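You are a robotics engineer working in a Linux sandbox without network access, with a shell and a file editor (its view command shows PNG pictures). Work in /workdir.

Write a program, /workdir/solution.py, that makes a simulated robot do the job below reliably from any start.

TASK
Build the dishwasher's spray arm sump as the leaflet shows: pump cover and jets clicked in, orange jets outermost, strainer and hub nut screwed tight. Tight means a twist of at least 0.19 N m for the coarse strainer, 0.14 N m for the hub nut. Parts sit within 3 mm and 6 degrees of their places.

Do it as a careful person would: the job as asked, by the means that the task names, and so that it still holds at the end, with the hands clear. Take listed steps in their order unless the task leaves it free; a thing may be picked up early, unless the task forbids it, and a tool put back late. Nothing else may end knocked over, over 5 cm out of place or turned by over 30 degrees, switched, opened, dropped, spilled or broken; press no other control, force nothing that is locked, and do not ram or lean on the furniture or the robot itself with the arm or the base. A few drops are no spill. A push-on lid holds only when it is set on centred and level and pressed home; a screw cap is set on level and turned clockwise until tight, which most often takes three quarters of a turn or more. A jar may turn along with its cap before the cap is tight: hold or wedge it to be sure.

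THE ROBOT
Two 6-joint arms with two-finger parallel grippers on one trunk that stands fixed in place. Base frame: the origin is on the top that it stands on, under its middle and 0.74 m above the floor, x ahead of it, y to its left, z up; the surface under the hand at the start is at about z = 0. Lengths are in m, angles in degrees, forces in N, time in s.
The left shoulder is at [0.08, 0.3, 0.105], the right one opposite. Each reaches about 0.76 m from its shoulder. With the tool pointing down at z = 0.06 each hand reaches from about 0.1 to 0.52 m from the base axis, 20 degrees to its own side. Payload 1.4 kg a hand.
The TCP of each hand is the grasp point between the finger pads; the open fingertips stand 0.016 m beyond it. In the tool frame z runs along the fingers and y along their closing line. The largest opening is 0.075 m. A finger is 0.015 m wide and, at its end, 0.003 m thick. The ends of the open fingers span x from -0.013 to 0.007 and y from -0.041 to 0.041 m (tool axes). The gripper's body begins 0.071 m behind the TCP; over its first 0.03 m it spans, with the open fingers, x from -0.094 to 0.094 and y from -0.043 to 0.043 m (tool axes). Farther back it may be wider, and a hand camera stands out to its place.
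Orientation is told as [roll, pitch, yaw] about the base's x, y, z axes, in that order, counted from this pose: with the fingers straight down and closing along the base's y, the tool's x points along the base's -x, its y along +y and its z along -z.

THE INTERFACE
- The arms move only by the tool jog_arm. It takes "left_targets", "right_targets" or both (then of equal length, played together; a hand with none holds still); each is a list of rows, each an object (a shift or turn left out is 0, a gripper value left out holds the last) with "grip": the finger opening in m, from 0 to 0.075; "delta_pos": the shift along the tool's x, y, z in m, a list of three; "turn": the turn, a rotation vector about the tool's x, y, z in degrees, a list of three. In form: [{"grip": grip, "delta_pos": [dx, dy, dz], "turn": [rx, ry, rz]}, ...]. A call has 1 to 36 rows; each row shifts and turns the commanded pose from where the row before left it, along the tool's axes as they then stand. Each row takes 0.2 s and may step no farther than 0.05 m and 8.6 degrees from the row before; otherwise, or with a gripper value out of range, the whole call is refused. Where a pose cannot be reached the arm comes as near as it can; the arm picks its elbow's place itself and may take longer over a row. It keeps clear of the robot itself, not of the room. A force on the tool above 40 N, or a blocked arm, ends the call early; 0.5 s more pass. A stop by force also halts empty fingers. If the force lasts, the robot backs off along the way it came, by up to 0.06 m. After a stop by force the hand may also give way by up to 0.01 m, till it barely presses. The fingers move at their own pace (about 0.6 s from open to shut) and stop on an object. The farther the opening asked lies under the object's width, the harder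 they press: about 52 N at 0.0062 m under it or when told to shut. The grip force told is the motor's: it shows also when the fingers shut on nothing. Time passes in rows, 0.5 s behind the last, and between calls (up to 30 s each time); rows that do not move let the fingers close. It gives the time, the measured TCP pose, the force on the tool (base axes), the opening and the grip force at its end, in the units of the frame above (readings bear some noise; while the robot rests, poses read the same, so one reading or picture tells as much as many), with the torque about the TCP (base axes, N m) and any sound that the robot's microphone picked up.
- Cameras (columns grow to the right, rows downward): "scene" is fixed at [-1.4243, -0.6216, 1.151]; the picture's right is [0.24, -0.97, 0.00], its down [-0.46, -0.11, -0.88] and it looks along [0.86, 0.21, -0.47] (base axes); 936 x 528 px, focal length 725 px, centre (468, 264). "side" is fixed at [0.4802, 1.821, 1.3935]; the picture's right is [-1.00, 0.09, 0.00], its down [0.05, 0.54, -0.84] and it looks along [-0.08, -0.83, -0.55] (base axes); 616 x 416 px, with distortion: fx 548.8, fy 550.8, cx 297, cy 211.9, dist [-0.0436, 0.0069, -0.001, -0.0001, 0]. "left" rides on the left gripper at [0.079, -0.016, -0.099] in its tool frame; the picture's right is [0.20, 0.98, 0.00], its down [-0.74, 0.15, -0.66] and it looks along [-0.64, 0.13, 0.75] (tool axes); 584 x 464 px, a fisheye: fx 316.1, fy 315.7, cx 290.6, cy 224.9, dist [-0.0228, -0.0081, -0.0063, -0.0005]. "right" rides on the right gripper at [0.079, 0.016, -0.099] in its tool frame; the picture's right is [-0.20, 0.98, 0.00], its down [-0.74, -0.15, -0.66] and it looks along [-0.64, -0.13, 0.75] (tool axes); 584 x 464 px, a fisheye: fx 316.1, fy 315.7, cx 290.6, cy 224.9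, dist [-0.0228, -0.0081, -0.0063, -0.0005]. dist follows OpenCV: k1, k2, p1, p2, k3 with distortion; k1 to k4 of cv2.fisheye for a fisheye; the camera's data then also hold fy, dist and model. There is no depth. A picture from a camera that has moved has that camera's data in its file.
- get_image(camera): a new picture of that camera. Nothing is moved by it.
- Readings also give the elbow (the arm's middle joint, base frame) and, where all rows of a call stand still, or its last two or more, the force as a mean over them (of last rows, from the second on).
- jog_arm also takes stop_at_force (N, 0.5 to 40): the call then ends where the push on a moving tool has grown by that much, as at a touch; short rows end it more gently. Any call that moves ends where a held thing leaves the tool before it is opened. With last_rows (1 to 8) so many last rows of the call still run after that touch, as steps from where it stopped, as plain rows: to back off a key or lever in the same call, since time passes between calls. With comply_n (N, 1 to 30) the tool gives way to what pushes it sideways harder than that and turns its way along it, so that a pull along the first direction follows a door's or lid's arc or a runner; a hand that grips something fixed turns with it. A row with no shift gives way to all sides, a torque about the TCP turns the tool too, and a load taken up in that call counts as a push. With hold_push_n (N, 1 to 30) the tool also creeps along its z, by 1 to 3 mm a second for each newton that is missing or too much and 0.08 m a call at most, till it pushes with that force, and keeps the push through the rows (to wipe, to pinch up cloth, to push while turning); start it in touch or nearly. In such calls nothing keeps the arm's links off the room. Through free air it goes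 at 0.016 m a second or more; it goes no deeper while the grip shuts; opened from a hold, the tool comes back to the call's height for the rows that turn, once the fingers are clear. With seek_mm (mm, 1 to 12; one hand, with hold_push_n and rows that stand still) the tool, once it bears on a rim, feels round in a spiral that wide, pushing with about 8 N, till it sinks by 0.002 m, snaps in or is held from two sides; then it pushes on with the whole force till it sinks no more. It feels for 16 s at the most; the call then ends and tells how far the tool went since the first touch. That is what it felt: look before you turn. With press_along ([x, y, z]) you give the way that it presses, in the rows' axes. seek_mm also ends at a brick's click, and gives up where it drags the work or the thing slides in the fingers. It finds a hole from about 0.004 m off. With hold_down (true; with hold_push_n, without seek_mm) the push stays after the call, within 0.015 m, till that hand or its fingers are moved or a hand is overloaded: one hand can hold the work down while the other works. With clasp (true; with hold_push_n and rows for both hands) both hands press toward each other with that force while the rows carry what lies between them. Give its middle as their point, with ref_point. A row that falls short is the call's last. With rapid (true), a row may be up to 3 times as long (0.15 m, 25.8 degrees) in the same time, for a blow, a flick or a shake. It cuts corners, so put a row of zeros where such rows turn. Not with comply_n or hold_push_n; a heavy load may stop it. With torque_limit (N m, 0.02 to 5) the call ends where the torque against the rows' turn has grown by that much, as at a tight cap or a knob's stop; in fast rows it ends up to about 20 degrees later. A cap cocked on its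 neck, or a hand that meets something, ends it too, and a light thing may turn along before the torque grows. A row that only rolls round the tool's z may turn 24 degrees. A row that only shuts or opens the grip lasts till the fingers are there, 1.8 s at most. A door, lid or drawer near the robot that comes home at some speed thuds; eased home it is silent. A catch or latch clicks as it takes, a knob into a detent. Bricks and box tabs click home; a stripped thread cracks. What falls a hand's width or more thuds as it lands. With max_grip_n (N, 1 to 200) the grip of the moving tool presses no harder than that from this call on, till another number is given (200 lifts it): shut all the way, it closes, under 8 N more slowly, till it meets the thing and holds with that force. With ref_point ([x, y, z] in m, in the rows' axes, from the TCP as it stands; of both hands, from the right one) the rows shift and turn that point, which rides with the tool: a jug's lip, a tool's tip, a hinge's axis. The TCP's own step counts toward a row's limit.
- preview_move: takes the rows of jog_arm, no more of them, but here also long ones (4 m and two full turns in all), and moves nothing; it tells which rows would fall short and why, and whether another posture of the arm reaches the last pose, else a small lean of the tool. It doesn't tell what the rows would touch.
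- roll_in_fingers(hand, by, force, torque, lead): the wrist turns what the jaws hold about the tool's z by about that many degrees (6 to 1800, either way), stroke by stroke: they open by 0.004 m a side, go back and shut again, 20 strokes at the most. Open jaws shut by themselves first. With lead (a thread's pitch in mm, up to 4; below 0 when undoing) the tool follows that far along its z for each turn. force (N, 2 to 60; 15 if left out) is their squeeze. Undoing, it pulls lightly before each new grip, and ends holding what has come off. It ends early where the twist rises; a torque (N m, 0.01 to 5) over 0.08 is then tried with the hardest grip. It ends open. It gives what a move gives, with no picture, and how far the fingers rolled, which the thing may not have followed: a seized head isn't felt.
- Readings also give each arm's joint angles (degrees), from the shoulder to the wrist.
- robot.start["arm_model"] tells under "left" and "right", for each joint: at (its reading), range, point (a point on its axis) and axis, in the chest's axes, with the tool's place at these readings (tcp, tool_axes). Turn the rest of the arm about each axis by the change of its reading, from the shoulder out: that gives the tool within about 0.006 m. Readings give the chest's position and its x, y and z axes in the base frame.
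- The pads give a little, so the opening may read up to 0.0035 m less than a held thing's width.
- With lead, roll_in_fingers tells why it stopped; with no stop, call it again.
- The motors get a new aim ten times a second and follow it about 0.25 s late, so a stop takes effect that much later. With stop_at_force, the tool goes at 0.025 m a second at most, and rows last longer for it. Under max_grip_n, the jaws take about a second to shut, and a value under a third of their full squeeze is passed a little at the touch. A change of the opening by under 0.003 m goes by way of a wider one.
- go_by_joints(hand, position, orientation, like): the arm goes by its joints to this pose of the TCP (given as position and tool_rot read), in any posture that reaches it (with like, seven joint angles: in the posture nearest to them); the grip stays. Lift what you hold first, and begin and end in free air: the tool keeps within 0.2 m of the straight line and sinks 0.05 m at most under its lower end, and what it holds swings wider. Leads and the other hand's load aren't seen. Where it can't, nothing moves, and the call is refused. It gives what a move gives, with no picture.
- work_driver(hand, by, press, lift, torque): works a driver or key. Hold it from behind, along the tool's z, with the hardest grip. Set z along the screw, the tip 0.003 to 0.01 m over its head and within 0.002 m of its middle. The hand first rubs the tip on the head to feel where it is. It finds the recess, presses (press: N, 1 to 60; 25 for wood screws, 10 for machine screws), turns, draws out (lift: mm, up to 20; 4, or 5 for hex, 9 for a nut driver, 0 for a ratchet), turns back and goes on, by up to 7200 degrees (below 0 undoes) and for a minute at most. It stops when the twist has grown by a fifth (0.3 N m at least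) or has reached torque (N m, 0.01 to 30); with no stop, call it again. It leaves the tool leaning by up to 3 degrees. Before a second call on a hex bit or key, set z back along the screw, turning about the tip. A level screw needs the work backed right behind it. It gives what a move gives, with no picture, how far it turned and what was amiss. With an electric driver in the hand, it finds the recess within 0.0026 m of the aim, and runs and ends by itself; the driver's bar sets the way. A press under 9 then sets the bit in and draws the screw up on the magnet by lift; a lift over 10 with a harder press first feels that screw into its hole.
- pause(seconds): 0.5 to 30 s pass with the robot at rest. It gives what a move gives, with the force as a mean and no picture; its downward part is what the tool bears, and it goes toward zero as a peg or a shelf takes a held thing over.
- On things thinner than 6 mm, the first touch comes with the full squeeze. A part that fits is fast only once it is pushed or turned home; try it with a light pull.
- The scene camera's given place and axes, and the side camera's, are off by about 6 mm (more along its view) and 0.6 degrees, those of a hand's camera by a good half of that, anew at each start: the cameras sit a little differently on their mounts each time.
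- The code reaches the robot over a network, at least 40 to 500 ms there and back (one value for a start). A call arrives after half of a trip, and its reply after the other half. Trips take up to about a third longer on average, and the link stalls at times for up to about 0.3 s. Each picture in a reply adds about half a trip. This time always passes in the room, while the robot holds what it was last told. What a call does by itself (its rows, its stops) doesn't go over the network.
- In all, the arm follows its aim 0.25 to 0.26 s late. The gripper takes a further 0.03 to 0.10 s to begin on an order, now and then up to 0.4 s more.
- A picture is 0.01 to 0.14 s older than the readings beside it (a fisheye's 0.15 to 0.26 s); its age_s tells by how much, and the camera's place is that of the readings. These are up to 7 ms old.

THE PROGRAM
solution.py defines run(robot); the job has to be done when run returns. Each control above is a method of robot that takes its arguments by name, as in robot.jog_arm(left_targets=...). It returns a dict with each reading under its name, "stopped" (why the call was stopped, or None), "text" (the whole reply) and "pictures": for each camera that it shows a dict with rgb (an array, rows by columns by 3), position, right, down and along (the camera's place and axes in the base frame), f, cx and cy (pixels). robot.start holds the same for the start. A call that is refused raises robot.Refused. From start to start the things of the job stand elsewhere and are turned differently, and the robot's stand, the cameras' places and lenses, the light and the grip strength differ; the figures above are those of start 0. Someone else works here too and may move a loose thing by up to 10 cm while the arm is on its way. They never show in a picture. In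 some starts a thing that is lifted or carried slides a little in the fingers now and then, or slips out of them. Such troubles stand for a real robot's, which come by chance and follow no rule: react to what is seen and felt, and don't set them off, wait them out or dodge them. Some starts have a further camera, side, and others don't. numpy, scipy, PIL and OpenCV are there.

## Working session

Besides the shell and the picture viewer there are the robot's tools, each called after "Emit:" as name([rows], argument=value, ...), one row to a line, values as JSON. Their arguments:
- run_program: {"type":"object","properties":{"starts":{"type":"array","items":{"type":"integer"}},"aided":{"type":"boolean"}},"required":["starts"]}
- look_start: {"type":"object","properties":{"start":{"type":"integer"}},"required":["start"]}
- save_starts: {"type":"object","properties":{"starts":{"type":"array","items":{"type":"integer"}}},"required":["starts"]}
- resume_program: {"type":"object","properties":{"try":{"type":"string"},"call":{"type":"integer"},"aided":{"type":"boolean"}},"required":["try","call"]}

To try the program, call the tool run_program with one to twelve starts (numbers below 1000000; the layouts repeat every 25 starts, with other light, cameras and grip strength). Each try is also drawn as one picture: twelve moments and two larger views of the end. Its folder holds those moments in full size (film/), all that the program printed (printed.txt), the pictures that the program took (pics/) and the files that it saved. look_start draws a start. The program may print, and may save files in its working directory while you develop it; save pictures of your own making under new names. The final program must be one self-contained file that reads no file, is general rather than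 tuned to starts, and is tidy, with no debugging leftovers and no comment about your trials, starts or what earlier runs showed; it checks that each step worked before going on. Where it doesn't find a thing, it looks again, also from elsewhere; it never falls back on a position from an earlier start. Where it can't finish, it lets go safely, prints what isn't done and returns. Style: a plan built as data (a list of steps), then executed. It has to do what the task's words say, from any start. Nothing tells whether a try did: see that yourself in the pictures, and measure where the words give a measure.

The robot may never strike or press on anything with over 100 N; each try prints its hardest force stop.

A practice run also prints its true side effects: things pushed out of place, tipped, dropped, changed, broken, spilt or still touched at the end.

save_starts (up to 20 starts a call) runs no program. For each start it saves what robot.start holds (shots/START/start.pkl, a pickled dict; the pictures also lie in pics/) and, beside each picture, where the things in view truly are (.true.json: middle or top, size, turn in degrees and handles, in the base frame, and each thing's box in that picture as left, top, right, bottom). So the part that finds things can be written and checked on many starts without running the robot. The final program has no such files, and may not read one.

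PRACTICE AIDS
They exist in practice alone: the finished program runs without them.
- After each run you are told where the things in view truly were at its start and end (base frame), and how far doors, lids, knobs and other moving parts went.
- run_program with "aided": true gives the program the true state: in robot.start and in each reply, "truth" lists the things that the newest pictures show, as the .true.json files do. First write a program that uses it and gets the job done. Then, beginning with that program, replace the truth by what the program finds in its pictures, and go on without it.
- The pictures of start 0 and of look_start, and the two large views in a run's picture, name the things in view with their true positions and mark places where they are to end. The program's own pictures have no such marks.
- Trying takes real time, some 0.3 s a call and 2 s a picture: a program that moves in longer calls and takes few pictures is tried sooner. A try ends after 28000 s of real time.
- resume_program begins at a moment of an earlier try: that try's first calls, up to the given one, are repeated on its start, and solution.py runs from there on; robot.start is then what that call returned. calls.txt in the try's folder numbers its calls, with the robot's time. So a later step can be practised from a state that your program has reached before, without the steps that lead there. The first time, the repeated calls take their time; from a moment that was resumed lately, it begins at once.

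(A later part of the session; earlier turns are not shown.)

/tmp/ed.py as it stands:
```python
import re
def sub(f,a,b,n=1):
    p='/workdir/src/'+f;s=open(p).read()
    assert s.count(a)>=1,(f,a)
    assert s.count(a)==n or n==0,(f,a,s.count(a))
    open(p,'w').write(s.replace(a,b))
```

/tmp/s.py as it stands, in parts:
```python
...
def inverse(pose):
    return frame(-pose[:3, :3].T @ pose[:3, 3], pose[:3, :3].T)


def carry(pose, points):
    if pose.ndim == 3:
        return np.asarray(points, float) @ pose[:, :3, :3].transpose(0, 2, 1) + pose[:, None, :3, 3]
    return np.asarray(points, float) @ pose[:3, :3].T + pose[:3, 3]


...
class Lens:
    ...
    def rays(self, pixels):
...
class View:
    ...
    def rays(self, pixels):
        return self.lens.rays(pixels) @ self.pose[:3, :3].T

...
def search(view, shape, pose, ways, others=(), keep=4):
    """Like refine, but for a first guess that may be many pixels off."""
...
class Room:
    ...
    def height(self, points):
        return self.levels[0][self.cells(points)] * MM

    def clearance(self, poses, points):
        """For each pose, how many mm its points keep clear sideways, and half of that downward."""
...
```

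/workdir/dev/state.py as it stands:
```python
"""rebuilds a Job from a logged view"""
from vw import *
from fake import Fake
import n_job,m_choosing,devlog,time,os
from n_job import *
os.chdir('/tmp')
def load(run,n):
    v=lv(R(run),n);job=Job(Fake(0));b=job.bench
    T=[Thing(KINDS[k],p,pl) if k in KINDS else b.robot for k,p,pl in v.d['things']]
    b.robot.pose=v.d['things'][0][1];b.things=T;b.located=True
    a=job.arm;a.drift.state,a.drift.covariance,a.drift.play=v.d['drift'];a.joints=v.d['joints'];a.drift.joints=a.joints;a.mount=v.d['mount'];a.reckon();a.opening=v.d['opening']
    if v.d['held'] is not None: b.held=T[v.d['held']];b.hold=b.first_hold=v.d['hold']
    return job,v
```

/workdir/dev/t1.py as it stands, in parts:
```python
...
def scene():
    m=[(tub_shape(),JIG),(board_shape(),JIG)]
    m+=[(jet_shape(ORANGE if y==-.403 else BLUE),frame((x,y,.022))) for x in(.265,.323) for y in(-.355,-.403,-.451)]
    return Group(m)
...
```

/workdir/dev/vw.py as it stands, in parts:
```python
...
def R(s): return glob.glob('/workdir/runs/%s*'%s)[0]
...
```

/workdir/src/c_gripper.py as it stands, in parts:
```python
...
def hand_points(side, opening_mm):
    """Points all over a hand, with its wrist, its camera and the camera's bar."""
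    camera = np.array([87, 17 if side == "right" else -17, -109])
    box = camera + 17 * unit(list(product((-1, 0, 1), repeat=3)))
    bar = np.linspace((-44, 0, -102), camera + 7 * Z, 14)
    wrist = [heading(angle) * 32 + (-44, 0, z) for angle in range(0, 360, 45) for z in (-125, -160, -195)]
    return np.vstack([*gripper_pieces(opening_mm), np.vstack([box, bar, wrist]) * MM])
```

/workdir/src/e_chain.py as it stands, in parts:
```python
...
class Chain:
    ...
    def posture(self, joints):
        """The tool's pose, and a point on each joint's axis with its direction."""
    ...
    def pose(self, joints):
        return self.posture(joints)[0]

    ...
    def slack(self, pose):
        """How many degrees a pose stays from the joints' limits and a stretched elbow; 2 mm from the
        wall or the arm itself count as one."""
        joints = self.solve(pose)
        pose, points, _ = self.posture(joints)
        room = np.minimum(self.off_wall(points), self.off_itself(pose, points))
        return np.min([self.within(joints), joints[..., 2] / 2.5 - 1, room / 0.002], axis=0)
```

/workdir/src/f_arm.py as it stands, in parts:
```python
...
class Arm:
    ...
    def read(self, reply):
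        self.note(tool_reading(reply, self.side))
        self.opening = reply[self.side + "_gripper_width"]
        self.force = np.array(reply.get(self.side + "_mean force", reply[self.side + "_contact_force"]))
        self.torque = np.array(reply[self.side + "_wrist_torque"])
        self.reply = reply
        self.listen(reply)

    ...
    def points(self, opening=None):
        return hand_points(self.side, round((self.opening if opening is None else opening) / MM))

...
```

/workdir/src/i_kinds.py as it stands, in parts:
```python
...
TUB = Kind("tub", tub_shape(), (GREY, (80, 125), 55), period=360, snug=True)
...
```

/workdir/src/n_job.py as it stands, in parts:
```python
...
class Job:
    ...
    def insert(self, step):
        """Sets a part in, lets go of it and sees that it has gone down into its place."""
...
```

```bash
cd /workdir && cat > /tmp/q1.py <<'E'
from state import *
job,v=load('018_start160',108)
b=job.bench;a=job.arm
room=b.room()
pts=carry(a.pose,a.points())
print(a.pose.round(3),a.joints.round(1))
h=room.height(pts)
cl=np.array([room.clearance(np.eye(4)[None],p[None])[0] for p in pts])
for i in np.argsort(cl)[:12]: print(cl[i],(pts[i]*1000).round(),(a.points()[i]*1000).round(),h[i]*1000)
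print(b.one(TUB).pose.round(3))
print(a.chain.slack(a.pose))
E
dev/py /tmp/q1.py; dev/py vw.py 018_start160 108 141; sed -n 9,52p src/g_parts.py; grep -n "c10[4-7] " runs/018_start160/dev.txt | cut -c1-200
```

```text
[[-1.  -0.   0.2  0.4]
 [-0.   1.   0.  -0.2]
 [-0.2 -0.  -1.   0.1]
 [ 0.   0.   0.   1. ]] [ 23.   16.8  82.6  66.7  -3.6 -16.9]
6 [ 446. -182.  143.] [-74. -13. -60.] 110.0
6 [ 446. -182.  143.] [-74. -13. -60.] 110.0
9 [ 445. -157.  143.] [-74.  13. -60.] 22.0
9 [ 445. -157.  143.] [-74.  13. -60.] 22.0
9 [ 442. -182.  137.] [-69. -13. -55.] 22.0
9 [ 446. -190.  144.] [-74. -20. -61.] 22.0
9 [ 441. -183.  138.] [-67. -13. -56.] 22.0
13 [ 460. -178.  154.] [-90. -10. -68.] 144.00000000000003
13 [ 430. -158.  118.] [-54.  12. -38.] 22.0
13 [ 434. -158.  124.] [-59.  12. -44.] 22.0
13 [ 426. -159.  112.] [-50.  12. -33.] 22.0
13 [ 441. -157.  137.] [-69.  13. -55.] 22.0
[[ 1.   0.   0.   0.4]
 [-0.   1.   0.  -0.2]
 [ 0.   0.   1.   0. ]
 [ 0.   0.   0.   1. ]]
31.93738347384719
PUMP, VALVE_SEAT, WELL, POST = (5.3, -68.3), (-39.7, -2.9), (-9.6, 74.4), (32.6, 0.1)
SHOULDER, STUD = 110.5, 144.3
JET_HOLDERS = [(x, y) for x in (-165.9, -107.9) for y in (-195.3, -243.3, -291.3)]
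JET_HOLES, ARM_SIDE = (52, 92, 132), 16.2


def tub_shape():
    shape = Shape().solid((-80, -125, BOARD), (80, 125, FLOOR)).solid((-88, -75, BOARD), (-80, 75, 26))
    outer, inner = rectangle(79.7, 124.8), rectangle(76.9, 121.4)
    for index, side in enumerate((-Y, X, Y, -X)):
        ends, trim = (index, (index + 1) % 4), 6 * np.cross(Z, side)
        for corners, z, faces, paint, crease in (
                (outer, RIM, (Z, side), GREY, LIGHT), (inner, RIM, (Z, -side), LIGHT, LIGHT),
                (outer, BOARD, (side, -Z), GREY, None)):
            start, end = (np.append(corners[i], z) for i in ends)
            shape.line(start + trim, end - trim, *faces, paint, crease)
        wall = np.array([(*outer[ends[0]], BOARD), (*inner[ends[1]], RIM)])
        shape.solid(wall.min(0), wall.max(0))
    for at, z, radius, bore in ((PUMP, 36.4, 23.8, 20.3), (VALVE_SEAT, 43.4, 11.1, 6),
                                (WELL, 51.8, 33.25, 29.95)):
        shape.circle(radius, z, LIGHT, at).hole(bore, z, at).tube(radius, FLOOR, z, at, bore)
    shape.circle(1.7, 39.8, LIGHT, PUMP)
    return shape.lathe([(16, FLOOR), (16, SHOULDER), (8, SHOULDER), (8, STUD)], EITHER, POST, crease=LIGHT)


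def board_shape():
    middle, half = np.add(BOARD_HIGH, BOARD_LOW) / 2, np.subtract(BOARD_HIGH, BOARD_LOW) / 2
    shape = Shape().prism(rectangle(*half, middle), 0, BOARD, EITHER, step=8, foot=False)
    for at in JET_HOLDERS:
        shape.tube(10, BOARD, 30, at)
    shape.tube(10, BOARD, 33, (-107.9, -340)).solid((-188, -348, BOARD), (-148, -328, 26))
    for x in (-188, -151):
        shape.solid((x, -348, BOARD), (x + 3, -328, 31))
    return shape.solid((*BOARD_LOW, -10), (*BOARD_HIGH, BOARD))


def behind_board_shape():
    """The space behind the board is left to the leaflet and the tray."""
    shape = Shape().solid((BOARD_HIGH[0], -700, 0), (400, -225, 40))
    for level in range(9):
        shape.solid((117 + 12 * level, -195, 0), (400, 260, 30 * (level + 1)))
    return shape


294:    c104 r t172 [385.2 -171.8 70.2] w18.9 g16 F [-0.6 0.8 10.4] T[0.20 -0.81 -0.13] lag [-0.0 1.9 2.3 -2.1 0.6 0.8]  
296:    c105 r t174 [385.2 -171.6 69.5] w18.9 g17 F [0.5 0.2 15.3] T[0.07 -0.23 -0.07] lag [-0.1 3.3 3.3 -1.7 1.0 0.6]  
297:    c106 r t175 [385.3 -171.5 69.8] w18.9 g17 F [-0.2 -0.8 6.2] T[0.14 -0.15 -0.09] lag [0.0 1.1 0.8 -0.8 0.6 0.6]  
300:    c107 r t176 [385.3 -171.5 69.8] w18.9 g16 F [-2.5 -0.5 1.9] T[0.07 -0.25 -0.08] lag [0.0 0.9 0.7 -0.7 0.6 0.6]  
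```

View /tmp/a.png

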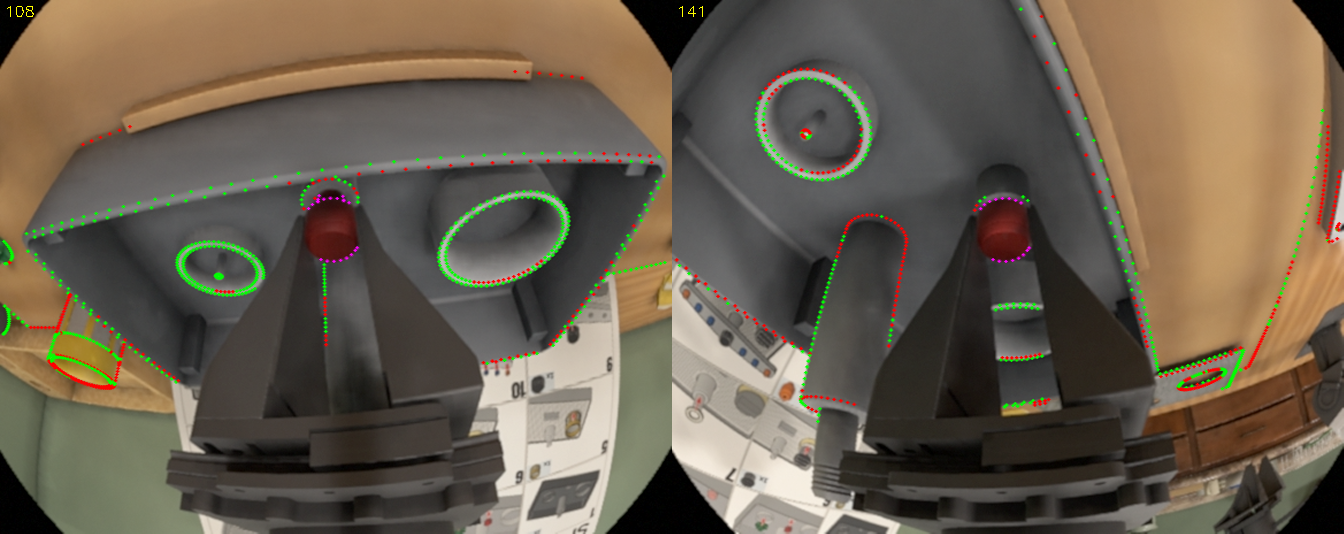

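```bash
cd /workdir && python3 - <<'E'
import sys; sys.path.insert(0,'/tmp')
from ed import sub
sub('c_gripper.py','''"""Points all over a hand, with its wrist, its camera and the camera's bar."""''','''"""Points all over a hand, with the fingers' racks, its wrist, its camera and the camera's bar."""
    racks = [(x, y, -59 if x < -60 else -68) for x in range(-86, 0, 11) for y in range(-36, 37, 9)]''')
sub('c_gripper.py','np.vstack([box, bar, wrist])','np.vstack([racks, box, bar, wrist])')
E
dev/py /tmp/q1.py | sed -n 5,9p;  dev/py -c "
from n_job import *
print(len(hand_points('right',20)))"; dev/ar 018_start151 3 28 4 | cut -c1-190; echo; dev/ar 018_start167 1 22 4| cut -c1-190
```

```text
0 [ 458. -178.  144.] [-86.  -9. -59.] 144.00000000000003
0 [ 458. -169.  144.] [-86.   0. -59.] 144.00000000000003
2 [ 457. -160.  144.] [-86.   9. -59.] 110.0
2 [ 447. -169.  142.] [-75.   0. -59.] 110.0
4 [ 447. -178.  142.] [-75.  -9. -59.] 110.0
682
 c446 r t684 [158.4 -523.6 36] w31 g39 F [-1 -0.4 -3.7] 
 hold 0.80 42 0.80 42 centre [-0.3 -0.2 12.1] turn [-0.1 0.1 0.1]
 look 447 0.60 42 moved [-0.3 -0.5 0] [-0.2 0.2 0.1] TRUE [166 -517 28] tilt 179 yaw 81 err [0.5 -9.7 0.5]
 c448 r t692 [175.3 -151.7 172.3] w31 g39 F [-0.2 3 2.2] 
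 c449 r t695 [123.2 -119 50] w31 g40 F [0.2 0.4 1.3] 
 hold 0.77 40 0.77 40 centre [-0.3 -0.2 12.4] turn [-0.1 0.2 0.1]
 look 450 0.98 58 moved [2 -0.3 1] [0.1 -0.3 -0.4] TRUE [141 -108 41] tilt 91 yaw -77 err [-9.6 -7.3 0.6]
 c451 r t697 [124.6 -113.2 32.7] w31 g40 F [1.3 0.2 2.1] 
 hold 0.72 38 0.72 38 centre [-0.3 -0.1 12.1] turn [-0.1 -0 0.1]
 look 452 0.98 53 moved [-0.2 0.4 0.1] [0.1 0.1 -0.1] TRUE [141 -103 23] tilt 90 yaw -77 err [-10.1 -6.3 1.3]
 c453 r t699 [123.3 -111.5 32.9] w31 g40 F [1.1 -1 10.2] 
 c454 r t701 [121.9 -110 34.3] w31 g40 F [-5.6 0.3 20.5] 
 c455 r t702 [121.4 -109.1 34.7] w31 g39 F [0.3 -1.7 11.4] 
 c456 r t703 [119.7 -104.6 36] w47.6 g0 F [-0.8 -0 11.2] {'max_grip_n': 200} 
 c457 r t705 [99.7 -106.9 55.8] w47.9 g0 F [0.9 0.7 -2.6] 
 c458 r t706 [98.4 -107 94.6] w74.7 g0 F [0.1 -0.3 -2.8] 
 look 459 0.93 83 moved [-0.4 -0.4 -0.7] [0.2 0.4 -0.4] 
 c460 r t709 [98.2 -106.9 165.3] w74.7 g0 F [0 -0.8 -1.6] 
 look 461 0.88 100 moved [-0.8 0.9 0.5] [0.3 0.2 0.1] 
 find hub nut [80 123.3 166.3 -98.2 13.7 177.2]
 TRUE [177 -90 11] tilt 180 yaw -66 err [-10.7 -8.2 2.7]
 lay 172.02 True [130 -112.5 16] axis [96.6 25.9 0]
grasp hub nut width 32.20 tool z [71.7 18.3 -67.2] joints [87.8 -19.4 137.4 44.6 -45.2 -65.2]
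TROUBLE there is no clear way for the hand 
===== screw hub nut 1
 c462 r t719 [267.6 -139.3 203] w74.7 g0 F [-3.9 -1.8 -3.8] 
 c463 r t721 [350.6 -191.9 240.7] w74.7 g0 F [-3.6 0.1 -4.1] 
 look 464 0.72 360 moved [1 0.1 1.4] [-0.1 -0.2 0.4] 

 sight thrust washer 0.77 69 by [-0.1 0.1 -0.4] [-0 -0 0] at [257.6 -499.5 29.3] TRUE [263 -498 28] tilt 0 yaw -90 err [-5.2 -1.6 1.8]
 c270 r t472 [249.3 -498.4 63.5] w48.3 g0 F [0.9 1.2 2.3] 
 look 271 0.76 393 moved [0.1 -0.1 0.1] [0 0.1 -0] 
 sight thrust washer 0.81 71 by [0.1 -0 -0.4] [0 0 -0] at [257.8 -499.5 29] TRUE [263 -498 28] tilt 0 yaw -90 err [-5.4 -1.5 1.3]
 c272 r t474 [253.3 -502.6 46.1] w48.3 g0 F [-0.7 0.1 2.2] 
 look 273 0.77 364 moved [0.5 -0.5 0.9] [-0.2 -0.1 0] 
 sight thrust washer 0.80 68 by [0.2 0 -0.3] [-0 0 0] at [258 -499.5 28.7] TRUE [263 -498 28] tilt 0 yaw -90 err [-5.2 -1.5 1]
 c274 r t476 [254.4 -501.3 40.8] w48.3 g0 F [-1.3 -1.3 3] 
 c275 r t477 [255.4 -499.2 40.4] w48.3 g0 F [-1.5 -1 2.3] 
 c276 r t479 [254.8 -498.8 38.8] w31.2 g16 F [-1 -1 2.5] {'max_grip_n': 20} 
 c277 r t481 [252.6 -496.7 52] w31.2 g16 F [-1.2 0.1 -2.7] 
 hold 0.65 47 0.66 48 centre [-1.3 -0 9.6] turn [0 -0.2 -0]
 look 278 0.69 132 moved [0.2 -0 -0.7] [0 -0 -0] TRUE [261 -495 42] tilt 2 yaw -90 err [-5.1 -1.3 0.1]
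seat 47.44 joints [18.4 31.8 49.8 84.9 2.5 10.3]
 c279 r t486 [456.1 -164.6 185] w31.2 g16 F [-8.6 -3.2 -5.7] 
 hold 0.19 13 0.34 24 centre [-0.6 0.2 10.8] turn [-0 0 0]
 look 280 0.63 229 moved [0 1.2 -0.2] [0 -0.2 0.2] TRUE [459 -158 176] tilt 4 yaw -60 err [0.4 -3.7 -0.4]
 seat off [-4.7 3.4 62.2] [1.4 -3.6 0.4]
TROUBLE the arm cannot reach that far 
===== insert thrust washer 1
 c281 r t493 [356.9 -191 240.6] w31.2 g16 F [4 0.4 3.6] 
 hold 0.41 30 0.48 35 centre [-1.3 -0.1 9.8] turn [-0 -0 0]
 look 282 0.69 322 moved [-0.1 0.7 0.6] [-0.1 -0.2 0.4] TRUE [361 -185 233] tilt 41 yaw -175 err [-0.8 -2.6 -0.4]
```

```bash
cd /workdir && ls runs/018_start151 runs/018_start151/film | head -40; dev/py vw.py 018_start151 450 452 459 461; cat > /tmp/q2.py <<'E'
from state import *
job,v=load('018_start151',452)
b=job.bench;a=job.arm
pts=carry(a.pose,a.points())
print(a.pose.round(2),a.joints.round(1))
for i in np.argsort(pts[:,2])[:5]: print((pts[i]*1000).round(),(a.points()[i]*1000).round())
print('camera',carry(a.pose,np.array([87,17,-109])*MM)*1000,'wrist',carry(a.pose,np.array([-44,0,-160])*MM)*1000)
print((a.chain.posture(a.joints)[1]*1000).round())
E
dev/py /tmp/q2.py; grep -n "c45[3-6] " runs/018_start151/dev.txt | cut -c1-200
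```

```text
runs/018_start151:
calls.txt
dev.txt
film
film.png
pics
printed.txt
solution.py
v

runs/018_start151/film:
00_0s.png
01_66s.png
02_102s.png
03_170s.png
04_240s.png
05_382s.png
06_544s.png
07_798s.png
08_937s.png
09_1159s.png
10_1357s.png
11_1640s.png
[[ 0.7  0.3  0.7  0.1]
 [ 0.2 -1.   0.2 -0.1]
 [ 0.7 -0.  -0.7  0. ]
 [ 0.   0.   0.   1. ]] [115.   -2.8 136.2  54.3 -43.3  76.6]
[  34. -172.   13.] [-86.  36. -59.]
[  31. -163.   13.] [-86.  27. -59.]
[  29. -155.   13.] [-86.  18. -59.]
[  27. -146.   13.] [-86.   9. -59.]
[  25. -137.   13.] [-86.   0. -59.]
camera [ 112.6 -133.8  171. ] wrist [ -16.1 -149.5  113.8]
[[  60. -300.    0.]
 [  52. -282.  105.]
 [  57. -294.  369.]
 [ -20. -127.  195.]
 [ -16. -136.  122.]
 [ -16. -136.  122.]]
1022:    c453 r t699 [123.3 -111.5 32.9] w31.0 g40 F [1.1 -1.0 10.2] T[-0.49 1.33 -0.02] lag [-0.2 2.0 1.0 -0.8 0.4 -1.4]  
1023:    c454 r t701 [121.9 -110.0 34.3] w31.0 g40 F [-5.6 0.3 20.5] T[-1.11 2.33 -0.31] lag [0.2 1.3 3.1 -3.4 0.6 1.0]  
1024:    c455 r t702 [121.4 -109.1 34.7] w31.0 g39 F [0.3 -1.7 11.4] T[-0.48 1.20 -0.07] lag [0.2 1.1 1.0 -0.7 0.5 0.6]  
1025:    c456 r t703 [119.7 -104.6 36.0] w47.6 g0 F [-0.8 -0.0 11.2] T[-0.69 0.98 -0.35] lag [0.2 1.0 1.4 0.3 1.0 0.4] {'max_grip_n': 200} 
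```

View /workdir/start0/pics/000_side.png

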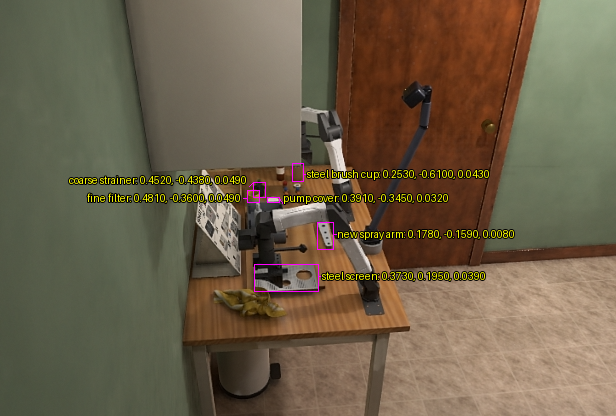

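View /tmp/a.png

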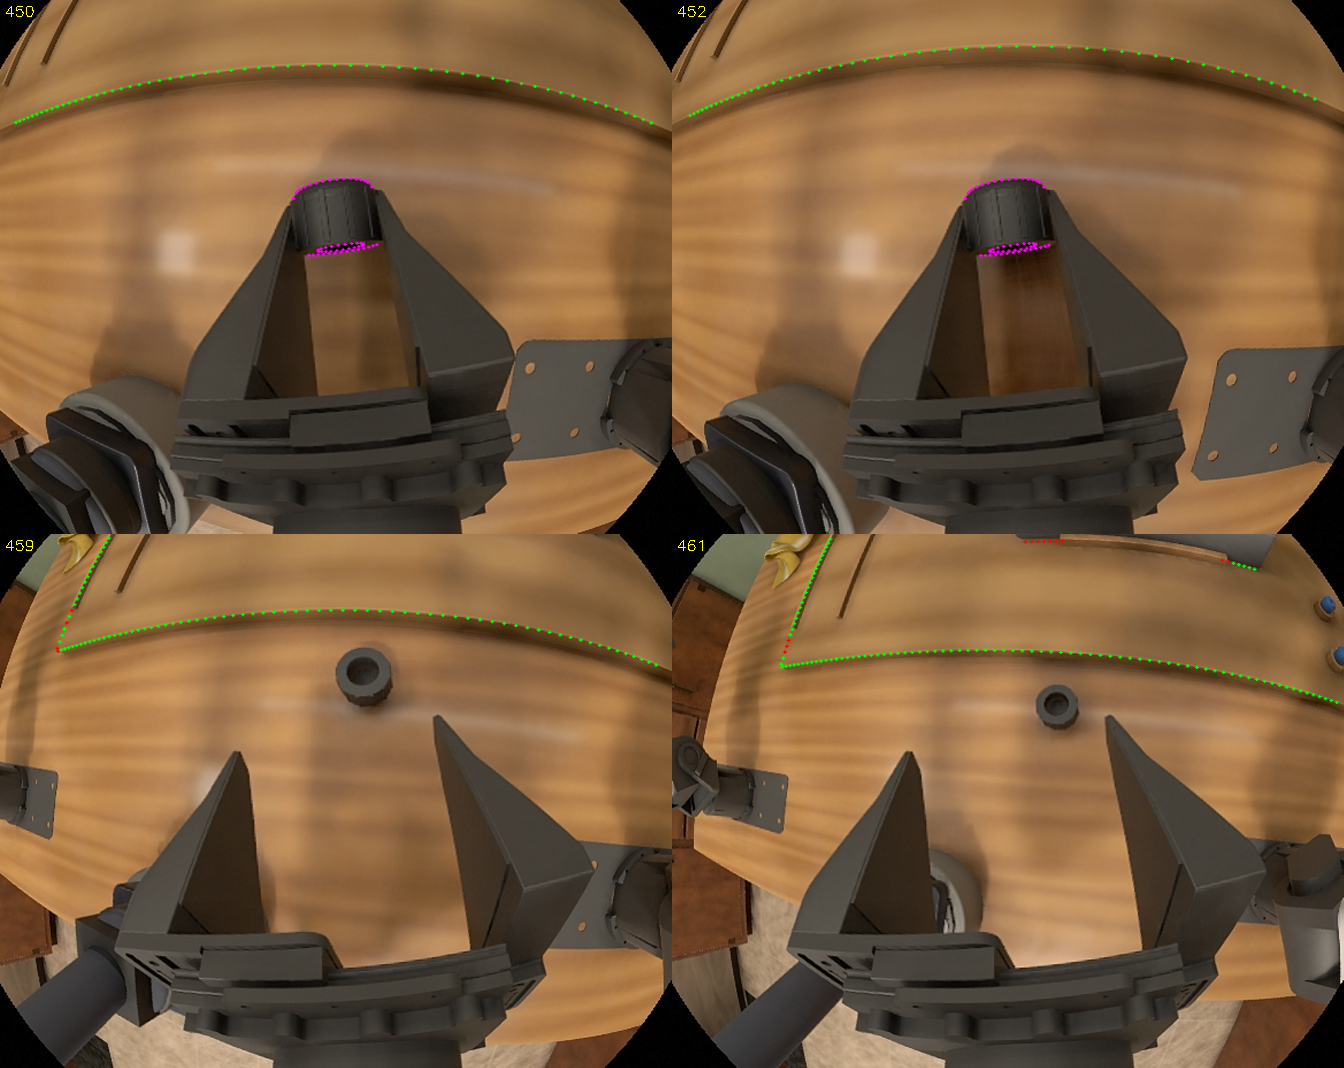

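```bash
cd /workdir && grep -n "def \|^class " src/d_matching.py | head -30; sed -n '/^class Lens/,/^class View/p' src/d_matching.py; cat src/e_chain.py
```

```text
6:class Lens:
9:    def __init__(self, picture):
14:    def project(self, points):
21:    def rays(self, pixels):
30:def camera_pose(picture):
35:def sample(image, pixels):
40:class View:
43:    def __init__(self, picture):
55:    def eye(self):
58:    def project(self, points):
61:    def rays(self, pixels):
64:    def beside(self, pieces):
71:    def shows(self, pixels):
76:    def stain(self, paint):
82:    def visible(self, shape, pose, others=()):
94:    def trace(self, edges, pose):
101:    def find(self, pixels, normals, paint, reach):
124:def contrast(change, paint):
134:def freedom(pivot, shift, turn, axes=np.eye(3)):
141:def screw(twist):
150:def twist_of(motion):
155:def pixel_motion(view, points, ways):
161:def refine(views, shape, pose, ways, others=(), reaches=(6, 4, 3, 2, 1.5, 1.5), start=None):
190:def search(view, shape, pose, ways, others=(), keep=4):
217:def distinct(amounts, across, apart, count):
class Lens:
    """The fisheye of a hand camera."""

    def __init__(self, picture):
        self.focal = np.array([picture["f"], picture.get("fy", picture["f"])])
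        self.centre = np.array([picture["cx"], picture["cy"]])
        self.terms = np.append(np.array(picture.get("dist", [0] * 4))[3::-1], 1)

    def project(self, points):
        off_axis = np.hypot(points[..., 0], points[..., 1]) + 1e-12
        angle = np.arctan2(off_axis, points[..., 2])
        bent = np.minimum(angle, 1.3)
        radius = angle * np.polyval(self.terms, bent * bent)
        return self.centre + self.focal * points[..., :2] * (radius / off_axis)[..., None]

    def rays(self, pixels):
        flat = (np.asarray(pixels, float) - self.centre) / self.focal
        radius = angle = np.hypot(flat[..., 0], flat[..., 1]) + 1e-12
        for _ in range(8):
            angle = radius / np.polyval(self.terms, angle * angle)
        sideways = flat * (np.sin(angle) / radius)[..., None]
        return np.concatenate([sideways, np.cos(angle)[..., None]], axis=-1)


def camera_pose(picture):
    axes = np.array([picture["right"], picture["down"], picture["along"]], float).T
    return frame(picture["position"], Rotation.from_matrix(axes).as_matrix())


def sample(image, pixels):
    return cv2.remap(image, pixels.astype(np.float32), None, cv2.INTER_LINEAR,
                     borderMode=cv2.BORDER_REPLICATE)


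class View:
from d_matching import *  # DEV


# ---------------------------------------------------------------- kinematics

JOINTS = [0, 1, 3, 4, 5, 6]
FINGERS_DOWN = np.diag([-1.0, 1, -1])
WALL = -0.73
BULGES = np.array([(87, 17, -109, 60), (-44, 0, -140, 90), *product((-10, -65), (-35, 35), [-75], [76])]) * MM


def tool_reading(reply, side):
    turn = Rotation.from_euler("xyz", reply[side + "_tool_rot"], degrees=True)
    return frame(reply[side + "_position"], turn.as_matrix() @ FINGERS_DOWN)


class Chain:
    """An arm's six joints in degrees: facing, shoulder, elbow and the wrist's pitch, side, roll."""

    def __init__(self, model, chest):
        points = np.array(model["point"])[JOINTS] + chest
        axes = unit(np.array(model["axis"])[JOINTS])
        tool_axes = Rotation.from_matrix(np.array(model["tool_axes"]).T).as_matrix()
        tool = frame(np.add(model["tcp"], chest), tool_axes)
        points[4] = points[5] + axes[5] * ((points[4] - points[5]) @ axes[5])
        self.base, self.wrist = points[0] * [1, 1, 0], carry(inverse(tool), points[4])
        self.shoulder = np.array([np.hypot(*(points[1] - points[0])[:2]), points[1, 2]])
        self.links = np.linalg.norm(np.diff(points[1:5], axis=0), axis=1)
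        self.home = self.solve(tool)
        sense = np.sign((self.posture(self.home)[2] * axes).sum(1))
        travel = np.array(model["range"])[JOINTS].T - np.array(model["at"])[JOINTS]
        self.low, self.high = np.sort(self.home + sense * travel, axis=0)
        self.low[2] = max(self.low[2], 8)

    def posture(self, joints):
        """The tool's pose, and a point on each joint's axis with its direction."""
        facing, side, roll = joints[..., 0], joints[..., 4], joints[..., 5]
        slopes = np.cumsum(joints[..., 1:4], axis=-1)
        out, across = heading(facing), heading(facing + 90)
        point = self.base + out * self.shoulder[0] + Z * self.shoulder[1]
        points = [self.base + 0 * out, point]
        for length, slope in zip(self.links, np.radians(np.moveaxis(slopes, -1, 0))[..., None]):
            points.append(points[-1] + length * (out * np.sin(slope) + Z * np.cos(slope)))
        pitched = about(2, facing) @ about(1, slopes[..., 2] - 180)
        rotation = pitched @ about(0, side) @ about(2, roll) @ FINGERS_DOWN
        axes = [Z + 0 * out, across, across, across, pitched[..., 0], -rotation[..., 2]]
        pose = frame(points[-1] - rotation @ self.wrist, rotation)
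        return pose, np.stack([*points, points[-1]], axis=-2), np.stack(axes, axis=-2)

    def pose(self, joints):
        return self.posture(joints)[0]

    def solve(self, pose):
        """The joints for a pose, whatever their limits."""
        wrist = pose[..., :3, :3] @ self.wrist + pose[..., :3, 3] - self.base
        facing = bearing(wrist)
        turn = about(2, -facing) @ pose[..., :3, :3] @ FINGERS_DOWN
        pitch = np.arctan2(turn[..., 0, 2], turn[..., 2, 2])
        side = -np.arcsin(np.clip(turn[..., 1, 2], -1, 1))
        roll = np.arctan2(turn[..., 1, 0], turn[..., 1, 1])
        upper, fore, last = self.links
        out = np.hypot(wrist[..., 0], wrist[..., 1]) + last * np.sin(pitch) - self.shoulder[0]
        up = wrist[..., 2] + last * np.cos(pitch) - self.shoulder[1]
        cosine = (out ** 2 + up ** 2 - upper ** 2 - fore ** 2) / (2 * upper * fore)
        bend = np.arccos(np.clip(cosine, -1, 1))
        slope = np.arctan2(out, up) - np.arctan2(fore * np.sin(bend), upper + fore * np.cos(bend))
        rest = np.degrees([slope, bend, pitch + np.pi - slope - bend, side, roll])
        return np.stack([facing, *rest], axis=-1)

    def within(self, joints):
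        """How many degrees these joints stay within their limits."""
        return np.minimum(joints - self.low, self.high - joints).min(-1)

    def clip(self, joints):
        """The joints held within their limits. An arm that is too short still points at its goal."""
        bend = np.maximum(self.low[2] + 1.5 - joints[..., 2:3], 0)
        return np.clip(joints + bend * [0, -0.5, 1, -0.5, 0, 0], self.low + 1.5, self.high - 1.5)

    def off_wall(self, points):
        """How far the wrist keeps from the wall at the table's right end."""
        return points[..., 3:5, 1].min(-1) - 0.055 - WALL

    def off_itself(self, pose, points):
        """How far the hand's bulges keep from the upper arm and the base, beyond their own room."""
        bulges, upper = carry(pose, BULGES[:, :3]) - points[..., 1:2, :], np.diff(points[..., 1:3, :], axis=-2)
        along = np.clip((bulges * upper).sum(-1, keepdims=True) / self.links[0] ** 2, -0.2, 1)
        return np.minimum((np.linalg.norm(bulges - along * upper, axis=-1) - BULGES[:, 3]).min(-1),
                          np.linalg.norm((points[..., 4, :] - self.base)[..., :2], axis=-1) - 0.12)

    def slack(self, pose):
        """How many degrees a pose stays from the joints' limits and a stretched elbow; 2 mm from the
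        wall or the arm itself count as one."""
        joints = self.solve(pose)
        pose, points, _ = self.posture(joints)
        room = np.minimum(self.off_wall(points), self.off_itself(pose, points))
        return np.min([self.within(joints), joints[..., 2] / 2.5 - 1, room / 0.002], axis=0)
```

```bash
cd /workdir && cat > /tmp/q3.py <<'E'
from state import *
s=672/584
A=lv(R('018_start151'),450);B=lv(R('018_start151'),452)
for a,b in (((530,368),(1232,380)),((590,365),(1291,377)),((574,433),(1273,448)),((516,438),(1213,455)),((527,340),(1225,351))):
    ra=A.rays(np.array(a)/s);rb=B.rays((np.array(b)-(672,0))/s)
    print([((A.eye+ra*(z-A.eye[2])/ra[2])*1000).round() for z in (0,0.02)],[((B.eye+rb*(z-B.eye[2])/rb[2])*1000).round() for z in (0,0.02)])
rb=B.rays((np.array((1193,470))-(672,0))/s);print([((B.eye+rb*(z-B.eye[2])/rb[2])*1000).round() for z in (0,0.02)])
for p in ((200,400),(130,378),(50,385),(185,480)):
    rb=A.rays(np.array(p)/s);print(p,[((A.eye+rb*(z-A.eye[2])/rb[2])*1000).round() for z in (0,0.02,0.04)])
E
dev/py /tmp/q3.py; grep -c . runs/018_start151/calls.txt; grep -n "t69[89]\|699\.\|701\." runs/018_start151/calls.txt | cut -c1-300 | head
```

```text
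[array([  72., -218.,    0.]), array([  76., -208.,   20.])] [array([  71., -219.,    0.]), array([  76., -207.,   20.])]
[array([  74., -258.,    0.]), array([  78., -244.,   20.])] [array([  72., -258.,    0.]), array([  77., -241.,   20.])]
[array([  32., -259.,   -0.]), array([  41., -244.,   20.])] [array([  32., -259.,    0.]), array([  42., -243.,   20.])]
[array([  31., -219.,    0.]), array([  41., -209.,   20.])] [array([  32., -219.,    0.]), array([  42., -208.,   20.])]
[array([  87., -213.,    0.]), array([  89., -204.,   20.])] [array([  85., -212.,    0.]), array([  89., -201.,   20.])]
[array([  23., -210.,    0.]), array([  34., -200.,   20.])]
(200, 400) [array([ 32., -44.,   0.]), array([ 41., -54.,  20.]), array([ 50., -65.,  40.])]
(130, 378) [array([32.,  7.,  0.]), array([42., -9., 20.]), array([ 51., -25.,  40.])]
(50, 385) [array([-0., 98.,  0.]), array([12., 71., 20.]), array([25., 45., 40.])]
(185, 480) [array([-30., -31.,   0.]), array([-13., -43.,  20.]), array([  3., -55.,  40.])]
1002
453:453 699.0 s jog_arm
455:455 701.9 s jog_arm
```

```bash
cd /workdir && cat > dev/knocks.py <<'E'
import re,glob,sys,numpy as np
for f in sorted(sum((glob.glob('/workdir/runs/%s_*/dev.txt'%r) for r in sys.argv[1:]),[])):
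    step='';last=-9;lay=''
    for l in open(f):
        if l.startswith('====='): step=l[6:].strip()
        if l.startswith(('grasp','seat ','  lay')): lay=l.split()[0]
        m=re.match(r'\s+c(\d+) r t(\d+) \[(.*?)\] w(\S+) g(\S+) F \[(.*?)\] T\[(.*?)\]',l)
        if m:
            n=int(m[1]);F=np.array(m[6].split(),float);T=np.array(m[7].split(),float)
            if np.linalg.norm(T)>0.85 or np.linalg.norm(F)>27:
                if n-last>6: print(f.split('/')[-2],step,'|',lay,'c%d'%n,m[3],'w',m[4],'F',F,'T',T)
                last=n
E
python3 dev/knocks.py 017 018 | cut -c1-190; dev/py -c "
import glob,json
m={}
for f in glob.glob('/workdir/shots/*/pics/*scene.true.json')+glob.glob('/workdir/shots/*/pics/*side.true.json'):
    d=json.load(open(f));d=d if isinstance(d,list) else d.get('things',d)
    for t in d:
        c=t.get('centre') or t.get('middle')
        if c and c[0]<0.16: m[t['name'],int(f.split('/')[3])%25]=[round(x*1000) for x in c]
for k in sorted(m): print(k,m[k])
"
```

```text
017_start110 screw coarse strainer 0 | grasp c313 412.3 -94.2 112.4 w 41.1 F [-4.8 -6.9 -4.1] T [ 0.55 -0.13  0.92]
017_start118 click pump cover 0 | seat c105 431.5 -242.2 54.0 w 53.2 F [ 4.2  1.2 19.8] T [-0.86  1.04  0.28]
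017_start118 click pump cover 0 | seat c124 432.9 -240.6 56.2 w 53.2 F [-0.5  2.7 20.9] T [-1.13  0.7  -0.01]
017_start118 click pump cover 0 | seat c143 431.7 -240.0 55.5 w 53.2 F [ 2.2  2.2 18.1] T [-0.82  0.64  0.18]
017_start118 screw coarse strainer 0 | grasp c362 420.4 -97.0 111.8 w 41.1 F [ 6.6 -0.3  4.9] T [0.27 0.4  0.78]
017_start118 screw hub nut 1 | grasp c521 141.8 -107.7 32.2 w 47.9 F [5.3 1.9 6.7] T [ 0.15 -0.84  0.19]
017_start118 screw hub nut 1 | grasp c534 144.3 -104.5 34.6 w 47.7 F [ 0.4 -5.7  8.2] T [ 0.68 -0.9  -0.53]
017_start126 screw hub nut 0 | grasp c408 123.0 -111.7 29.3 w 30.9 F [-5.5  1.1  6. ] T [-0.55  0.71 -0.24]
017_start126 screw hub nut 0 | grasp c450 124.1 -113.7 31.8 w 31.4 F [-2.2 -3.4  8.8] T [-0.23  1.    0.3 ]
018_start151 screw coarse strainer 1 | grasp c362 406.9 -88.3 110.2 w 41.1 F [-5.3 -7.6 -1.9] T [ 0.71 -0.18  0.81]
018_start151 screw hub nut 0 | grasp c453 123.3 -111.5 32.9 w 31.0 F [ 1.1 -1.  10.2] T [-0.49  1.33 -0.02]
018_start151 screw hub nut 1 | grasp c499 124.7 -111.8 33.4 w 30.6 F [ 1.7 -5.  16.3] T [-0.35  1.85  0.34]
018_start151 screw hub nut 1 | grasp c694 451.5 -166.5 152.7 w 30.9 F [ 6.1 -2.5 -0.1] T [0.23 0.15 0.85]
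018_start154 insert impeller 0 | seat c78 432.0 -225.2 56.3 w 13.9 F [-1.5 -2.2 11. ] T [0.6  0.56 0.32]
018_start154 screw coarse strainer 1 | grasp c355 422.5 -83.6 111.7 w 41.3 F [-5.6 -8.1 -3.4] T [ 0.74 -0.36  0.71]
018_start158 screw coarse strainer 0 | grasp c479 423.9 -95.4 111.8 w 41.1 F [-5.6 -7.4 -2.5] T [ 0.62 -0.17  0.6 ]
018_start159 screw coarse strainer 0 | grasp c307 413.1 -79.3 110.4 w 41.2 F [-5.9 -6.2 -2.5] T [ 0.62 -0.3   0.68]
018_start164 insert impeller 0 | seat c87 428.7 -233.4 66.4 w 13.4 F [-5.4 -4.3  8.8] T [ 1.15 -0.24 -0.22]
018_start164 screw coarse strainer 0 | grasp c311 409.2 -84.4 112.2 w 41.1 F [-4.6 -6.6 -3. ] T [ 0.29 -0.09  0.91]
018_start166 insert impeller 0 | seat c89 429.3 -223.0 60.8 w 14.0 F [-0.9 -3.8 13.1] T [1.19 1.11 0.36]
018_start168 screw hub nut 0 | grasp c415 150.4 -310.9 29.5 w 47.2 F [-4.3 -8.  11.1] T [-1.04 -0.84 -0.61]
018_start170 screw coarse strainer 0 | grasp c208 438.9 -355.4 67.8 w 57.7 F [ 4.1  4.5 18.7] T [ 1.16  0.31 -0.21]
018_start170 screw coarse strainer 1 | grasp c248 429.2 -370.3 61.2 w 74.8 F [-6.   2.  10.1] T [0.87 0.16 0.08]
018_start170 screw coarse strainer 1 | grasp c263 431.9 -367.9 60.3 w 74.4 F [ 4.1 -1.6 10.8] T [0.82 0.26 0.02]
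('hub nut', 18) [152, -297, 11]
```

```bash
cd /workdir && cat > /tmp/q4.py <<'E'
from state import *
import re,glob
np.set_printoptions(precision=2,suppress=True,linewidth=200)
for run,cs in (('017_start118',(105,124,143,521,534)),('017_start126',(408,450)),('018_start151',(453,454,499)),('018_start154',(78,)),('018_start164',(87,)),('018_start166',(89,)),('018_start168',(415,)),('018_start160',(104,))):
    L=open('/workdir/runs/%s/dev.txt'%run).read()
    views=sorted(int(f[-8:-4]) for f in glob.glob('/workdir/runs/%s/v/*.pkl'%run))
    for c in cs:
        m=re.search(r'c%d r t(\d+) \[(.*?)\] w(\S+) g(\S+) F \[(.*?)\] T\[(.*?)\]'%c,L)
        P=np.array(m[2].split(),float);F=np.array(m[5].split(),float);T=np.array(m[6].split(),float)
        n=min(views,key=lambda k:abs(k-c))
        job,v=load(run,n);a=job.arm;b=job.bench
        pose=a.pose.copy();pose[:3,3]=P*MM
        room=b.room();loc=a.points(float(m[3])*MM);pts=carry(pose,loc)
        far=loc[:,2]<0.0
        # nearest true distance
        best=[]
        for p,l in zip(pts[far],loc[far]):
            g=np.mgrid[-25:26:2,-25:26:2].reshape(2,-1).T*MM
            q=np.c_[p[:2]+g,np.zeros(len(g))];h=room.height(q)
            d=np.sqrt((g**2).sum(1)+np.maximum(p[2]-h,0)**2);i=d.argmin();best.append((d[i]*1000,l*1000,np.append(q[i,:2],h[i])*1000))
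        best.sort(key=lambda x:x[0])
        lever=np.array([-T[1],T[0]])/max(F[2],1)*1000
        print(run,c,'view',n,'w',m[3],'z',pose[:3,2],'x',pose[:3,0],'lever',lever.round(),'at',(P[:2]+lever).round(),'| nearest %.0f'%best[0][0],best[0][1].round(),best[0][2].round(), 'obst in tool',(carry(inverse(pose),best[0][2]*MM)*1000).round())
E
dev/py /tmp/q4.py
```

```text
017_start118 105 view 98 w 53.2 z [ 0.01  0.18 -0.98] x [0.04 0.98 0.18] lever [-53. -43.] at [ 379. -286.] | nearest 1 [-45. -28. -28.] [ 400. -291.   75.] obst in tool [-45. -29. -30.]
017_start118 124 view 117 w 53.2 z [-0.02  0.18 -0.98] x [0.06 0.98 0.18] lever [-33. -54.] at [ 399. -295.] | nearest 1 [-45.  28. -28.] [ 458. -292.   75.] obst in tool [-46.  27. -28.]
017_start118 143 view 136 w 53.2 z [-0.    0.17 -0.99] x [0.04 0.98 0.17] lever [-35. -45.] at [ 396. -285.] | nearest 3 [-45.  28. -28.] [ 457. -293.   75.] obst in tool [-48.  27. -28.]
017_start118 521 view 522 w 47.9 z [-0.57 -0.13 -0.81] x [-0.79 -0.18  0.58] lever [125.  22.] at [267. -85.] | nearest 7 [ 1. 25. -1.] [135. -91.  32.] obst in tool [ 2. 18.  2.]
017_start118 534 view 532 w 47.7 z [-0.57 -0.12 -0.81] x [-0.8  -0.16  0.58] lever [110.  83.] at [254. -22.] | nearest 10 [  1. -25.  -1.] [ 142. -122.   33.] obst in tool [  4. -16.   5.]
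017_start126 408 view 407 w 30.9 z [ 0.68  0.19 -0.71] x [0.69 0.19 0.7 ] lever [-118.  -92.] at [   5. -203.] | nearest 11 [-86.  36. -59.] [  33. -175.    0.] obst in tool [-94.  37. -52.]
017_start126 450 view 449 w 31.4 z [ 0.69  0.19 -0.7 ] x [0.68 0.19 0.71] lever [-114.  -26.] at [  10. -140.] | nearest 12 [-86.  36. -59.] [  34. -177.    0.] obst in tool [-95.  37. -52.]
018_start151 453 view 452 w 31.0 z [ 0.69  0.19 -0.7 ] x [0.68 0.17 0.71] lever [-130.  -48.] at [  -7. -160.] | nearest 13 [-86.  36. -59.] [  32. -173.    0.] obst in tool [-96.  37. -51.]
018_start151 454 view 452 w 31.0 z [ 0.69  0.19 -0.7 ] x [0.68 0.17 0.71] lever [-114.  -54.] at [   8. -164.] | nearest 14 [-86.  36. -59.] [  31. -172.    0.] obst in tool [-97.  37. -50.]
018_start151 499 view 497 w 30.6 z [ 0.67  0.19 -0.71] x [0.7  0.16 0.7 ] lever [-113.  -21.] at [  11. -133.] | nearest 15 [-86.  36. -59.] [  33. -173.    0.] obst in tool [-97.  37. -49.]
018_start154 78 view 81 w 13.9 z [ 0.22 -0.24 -0.95] x [ 0.65 -0.69  0.33] lever [-51.  55.] at [ 381. -171.] | nearest 9 [-64.  28. -51.] [ 356. -189.   75.] obst in tool [-68.  31. -43.]
018_start164 87 view 90 w 13.4 z [ 0.17  0.28 -0.94] x [-0.57 -0.76 -0.33] lever [ 27. 131.] at [ 456. -103.] | nearest 10 [-86.  27. -59.] [ 451. -164.  144.] obst in tool [-90.  26. -50.]
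018_start166 89 view 92 w 14.0 z [ 0.22 -0.28 -0.94] x [ 0.6  -0.72  0.35] lever [-85.  91.] at [ 345. -132.] | nearest 8 [-11. -48. -68.] [ 452. -163.  144.] obst in tool [ -0. -55. -90.]
018_start168 415 view 416 w 47.2 z [-0.16  0.53 -0.83] x [-0.19  0.81  0.56] lever [ 76. -94.] at [ 226. -405.] | nearest 9 [  6. -40. -32.] [ 107. -330.  145.] obst in tool [ 57. -50. -99.]
018_start160 104 view 100 w 18.9 z [ 0.18  0.   -0.98] x [-0.98 -0.04 -0.18] lever [78. 19.] at [ 463. -153.] | nearest 1 [-86.  -9. -59.] [ 458. -179.  144.] obst in tool [-85. -10. -59.]
```

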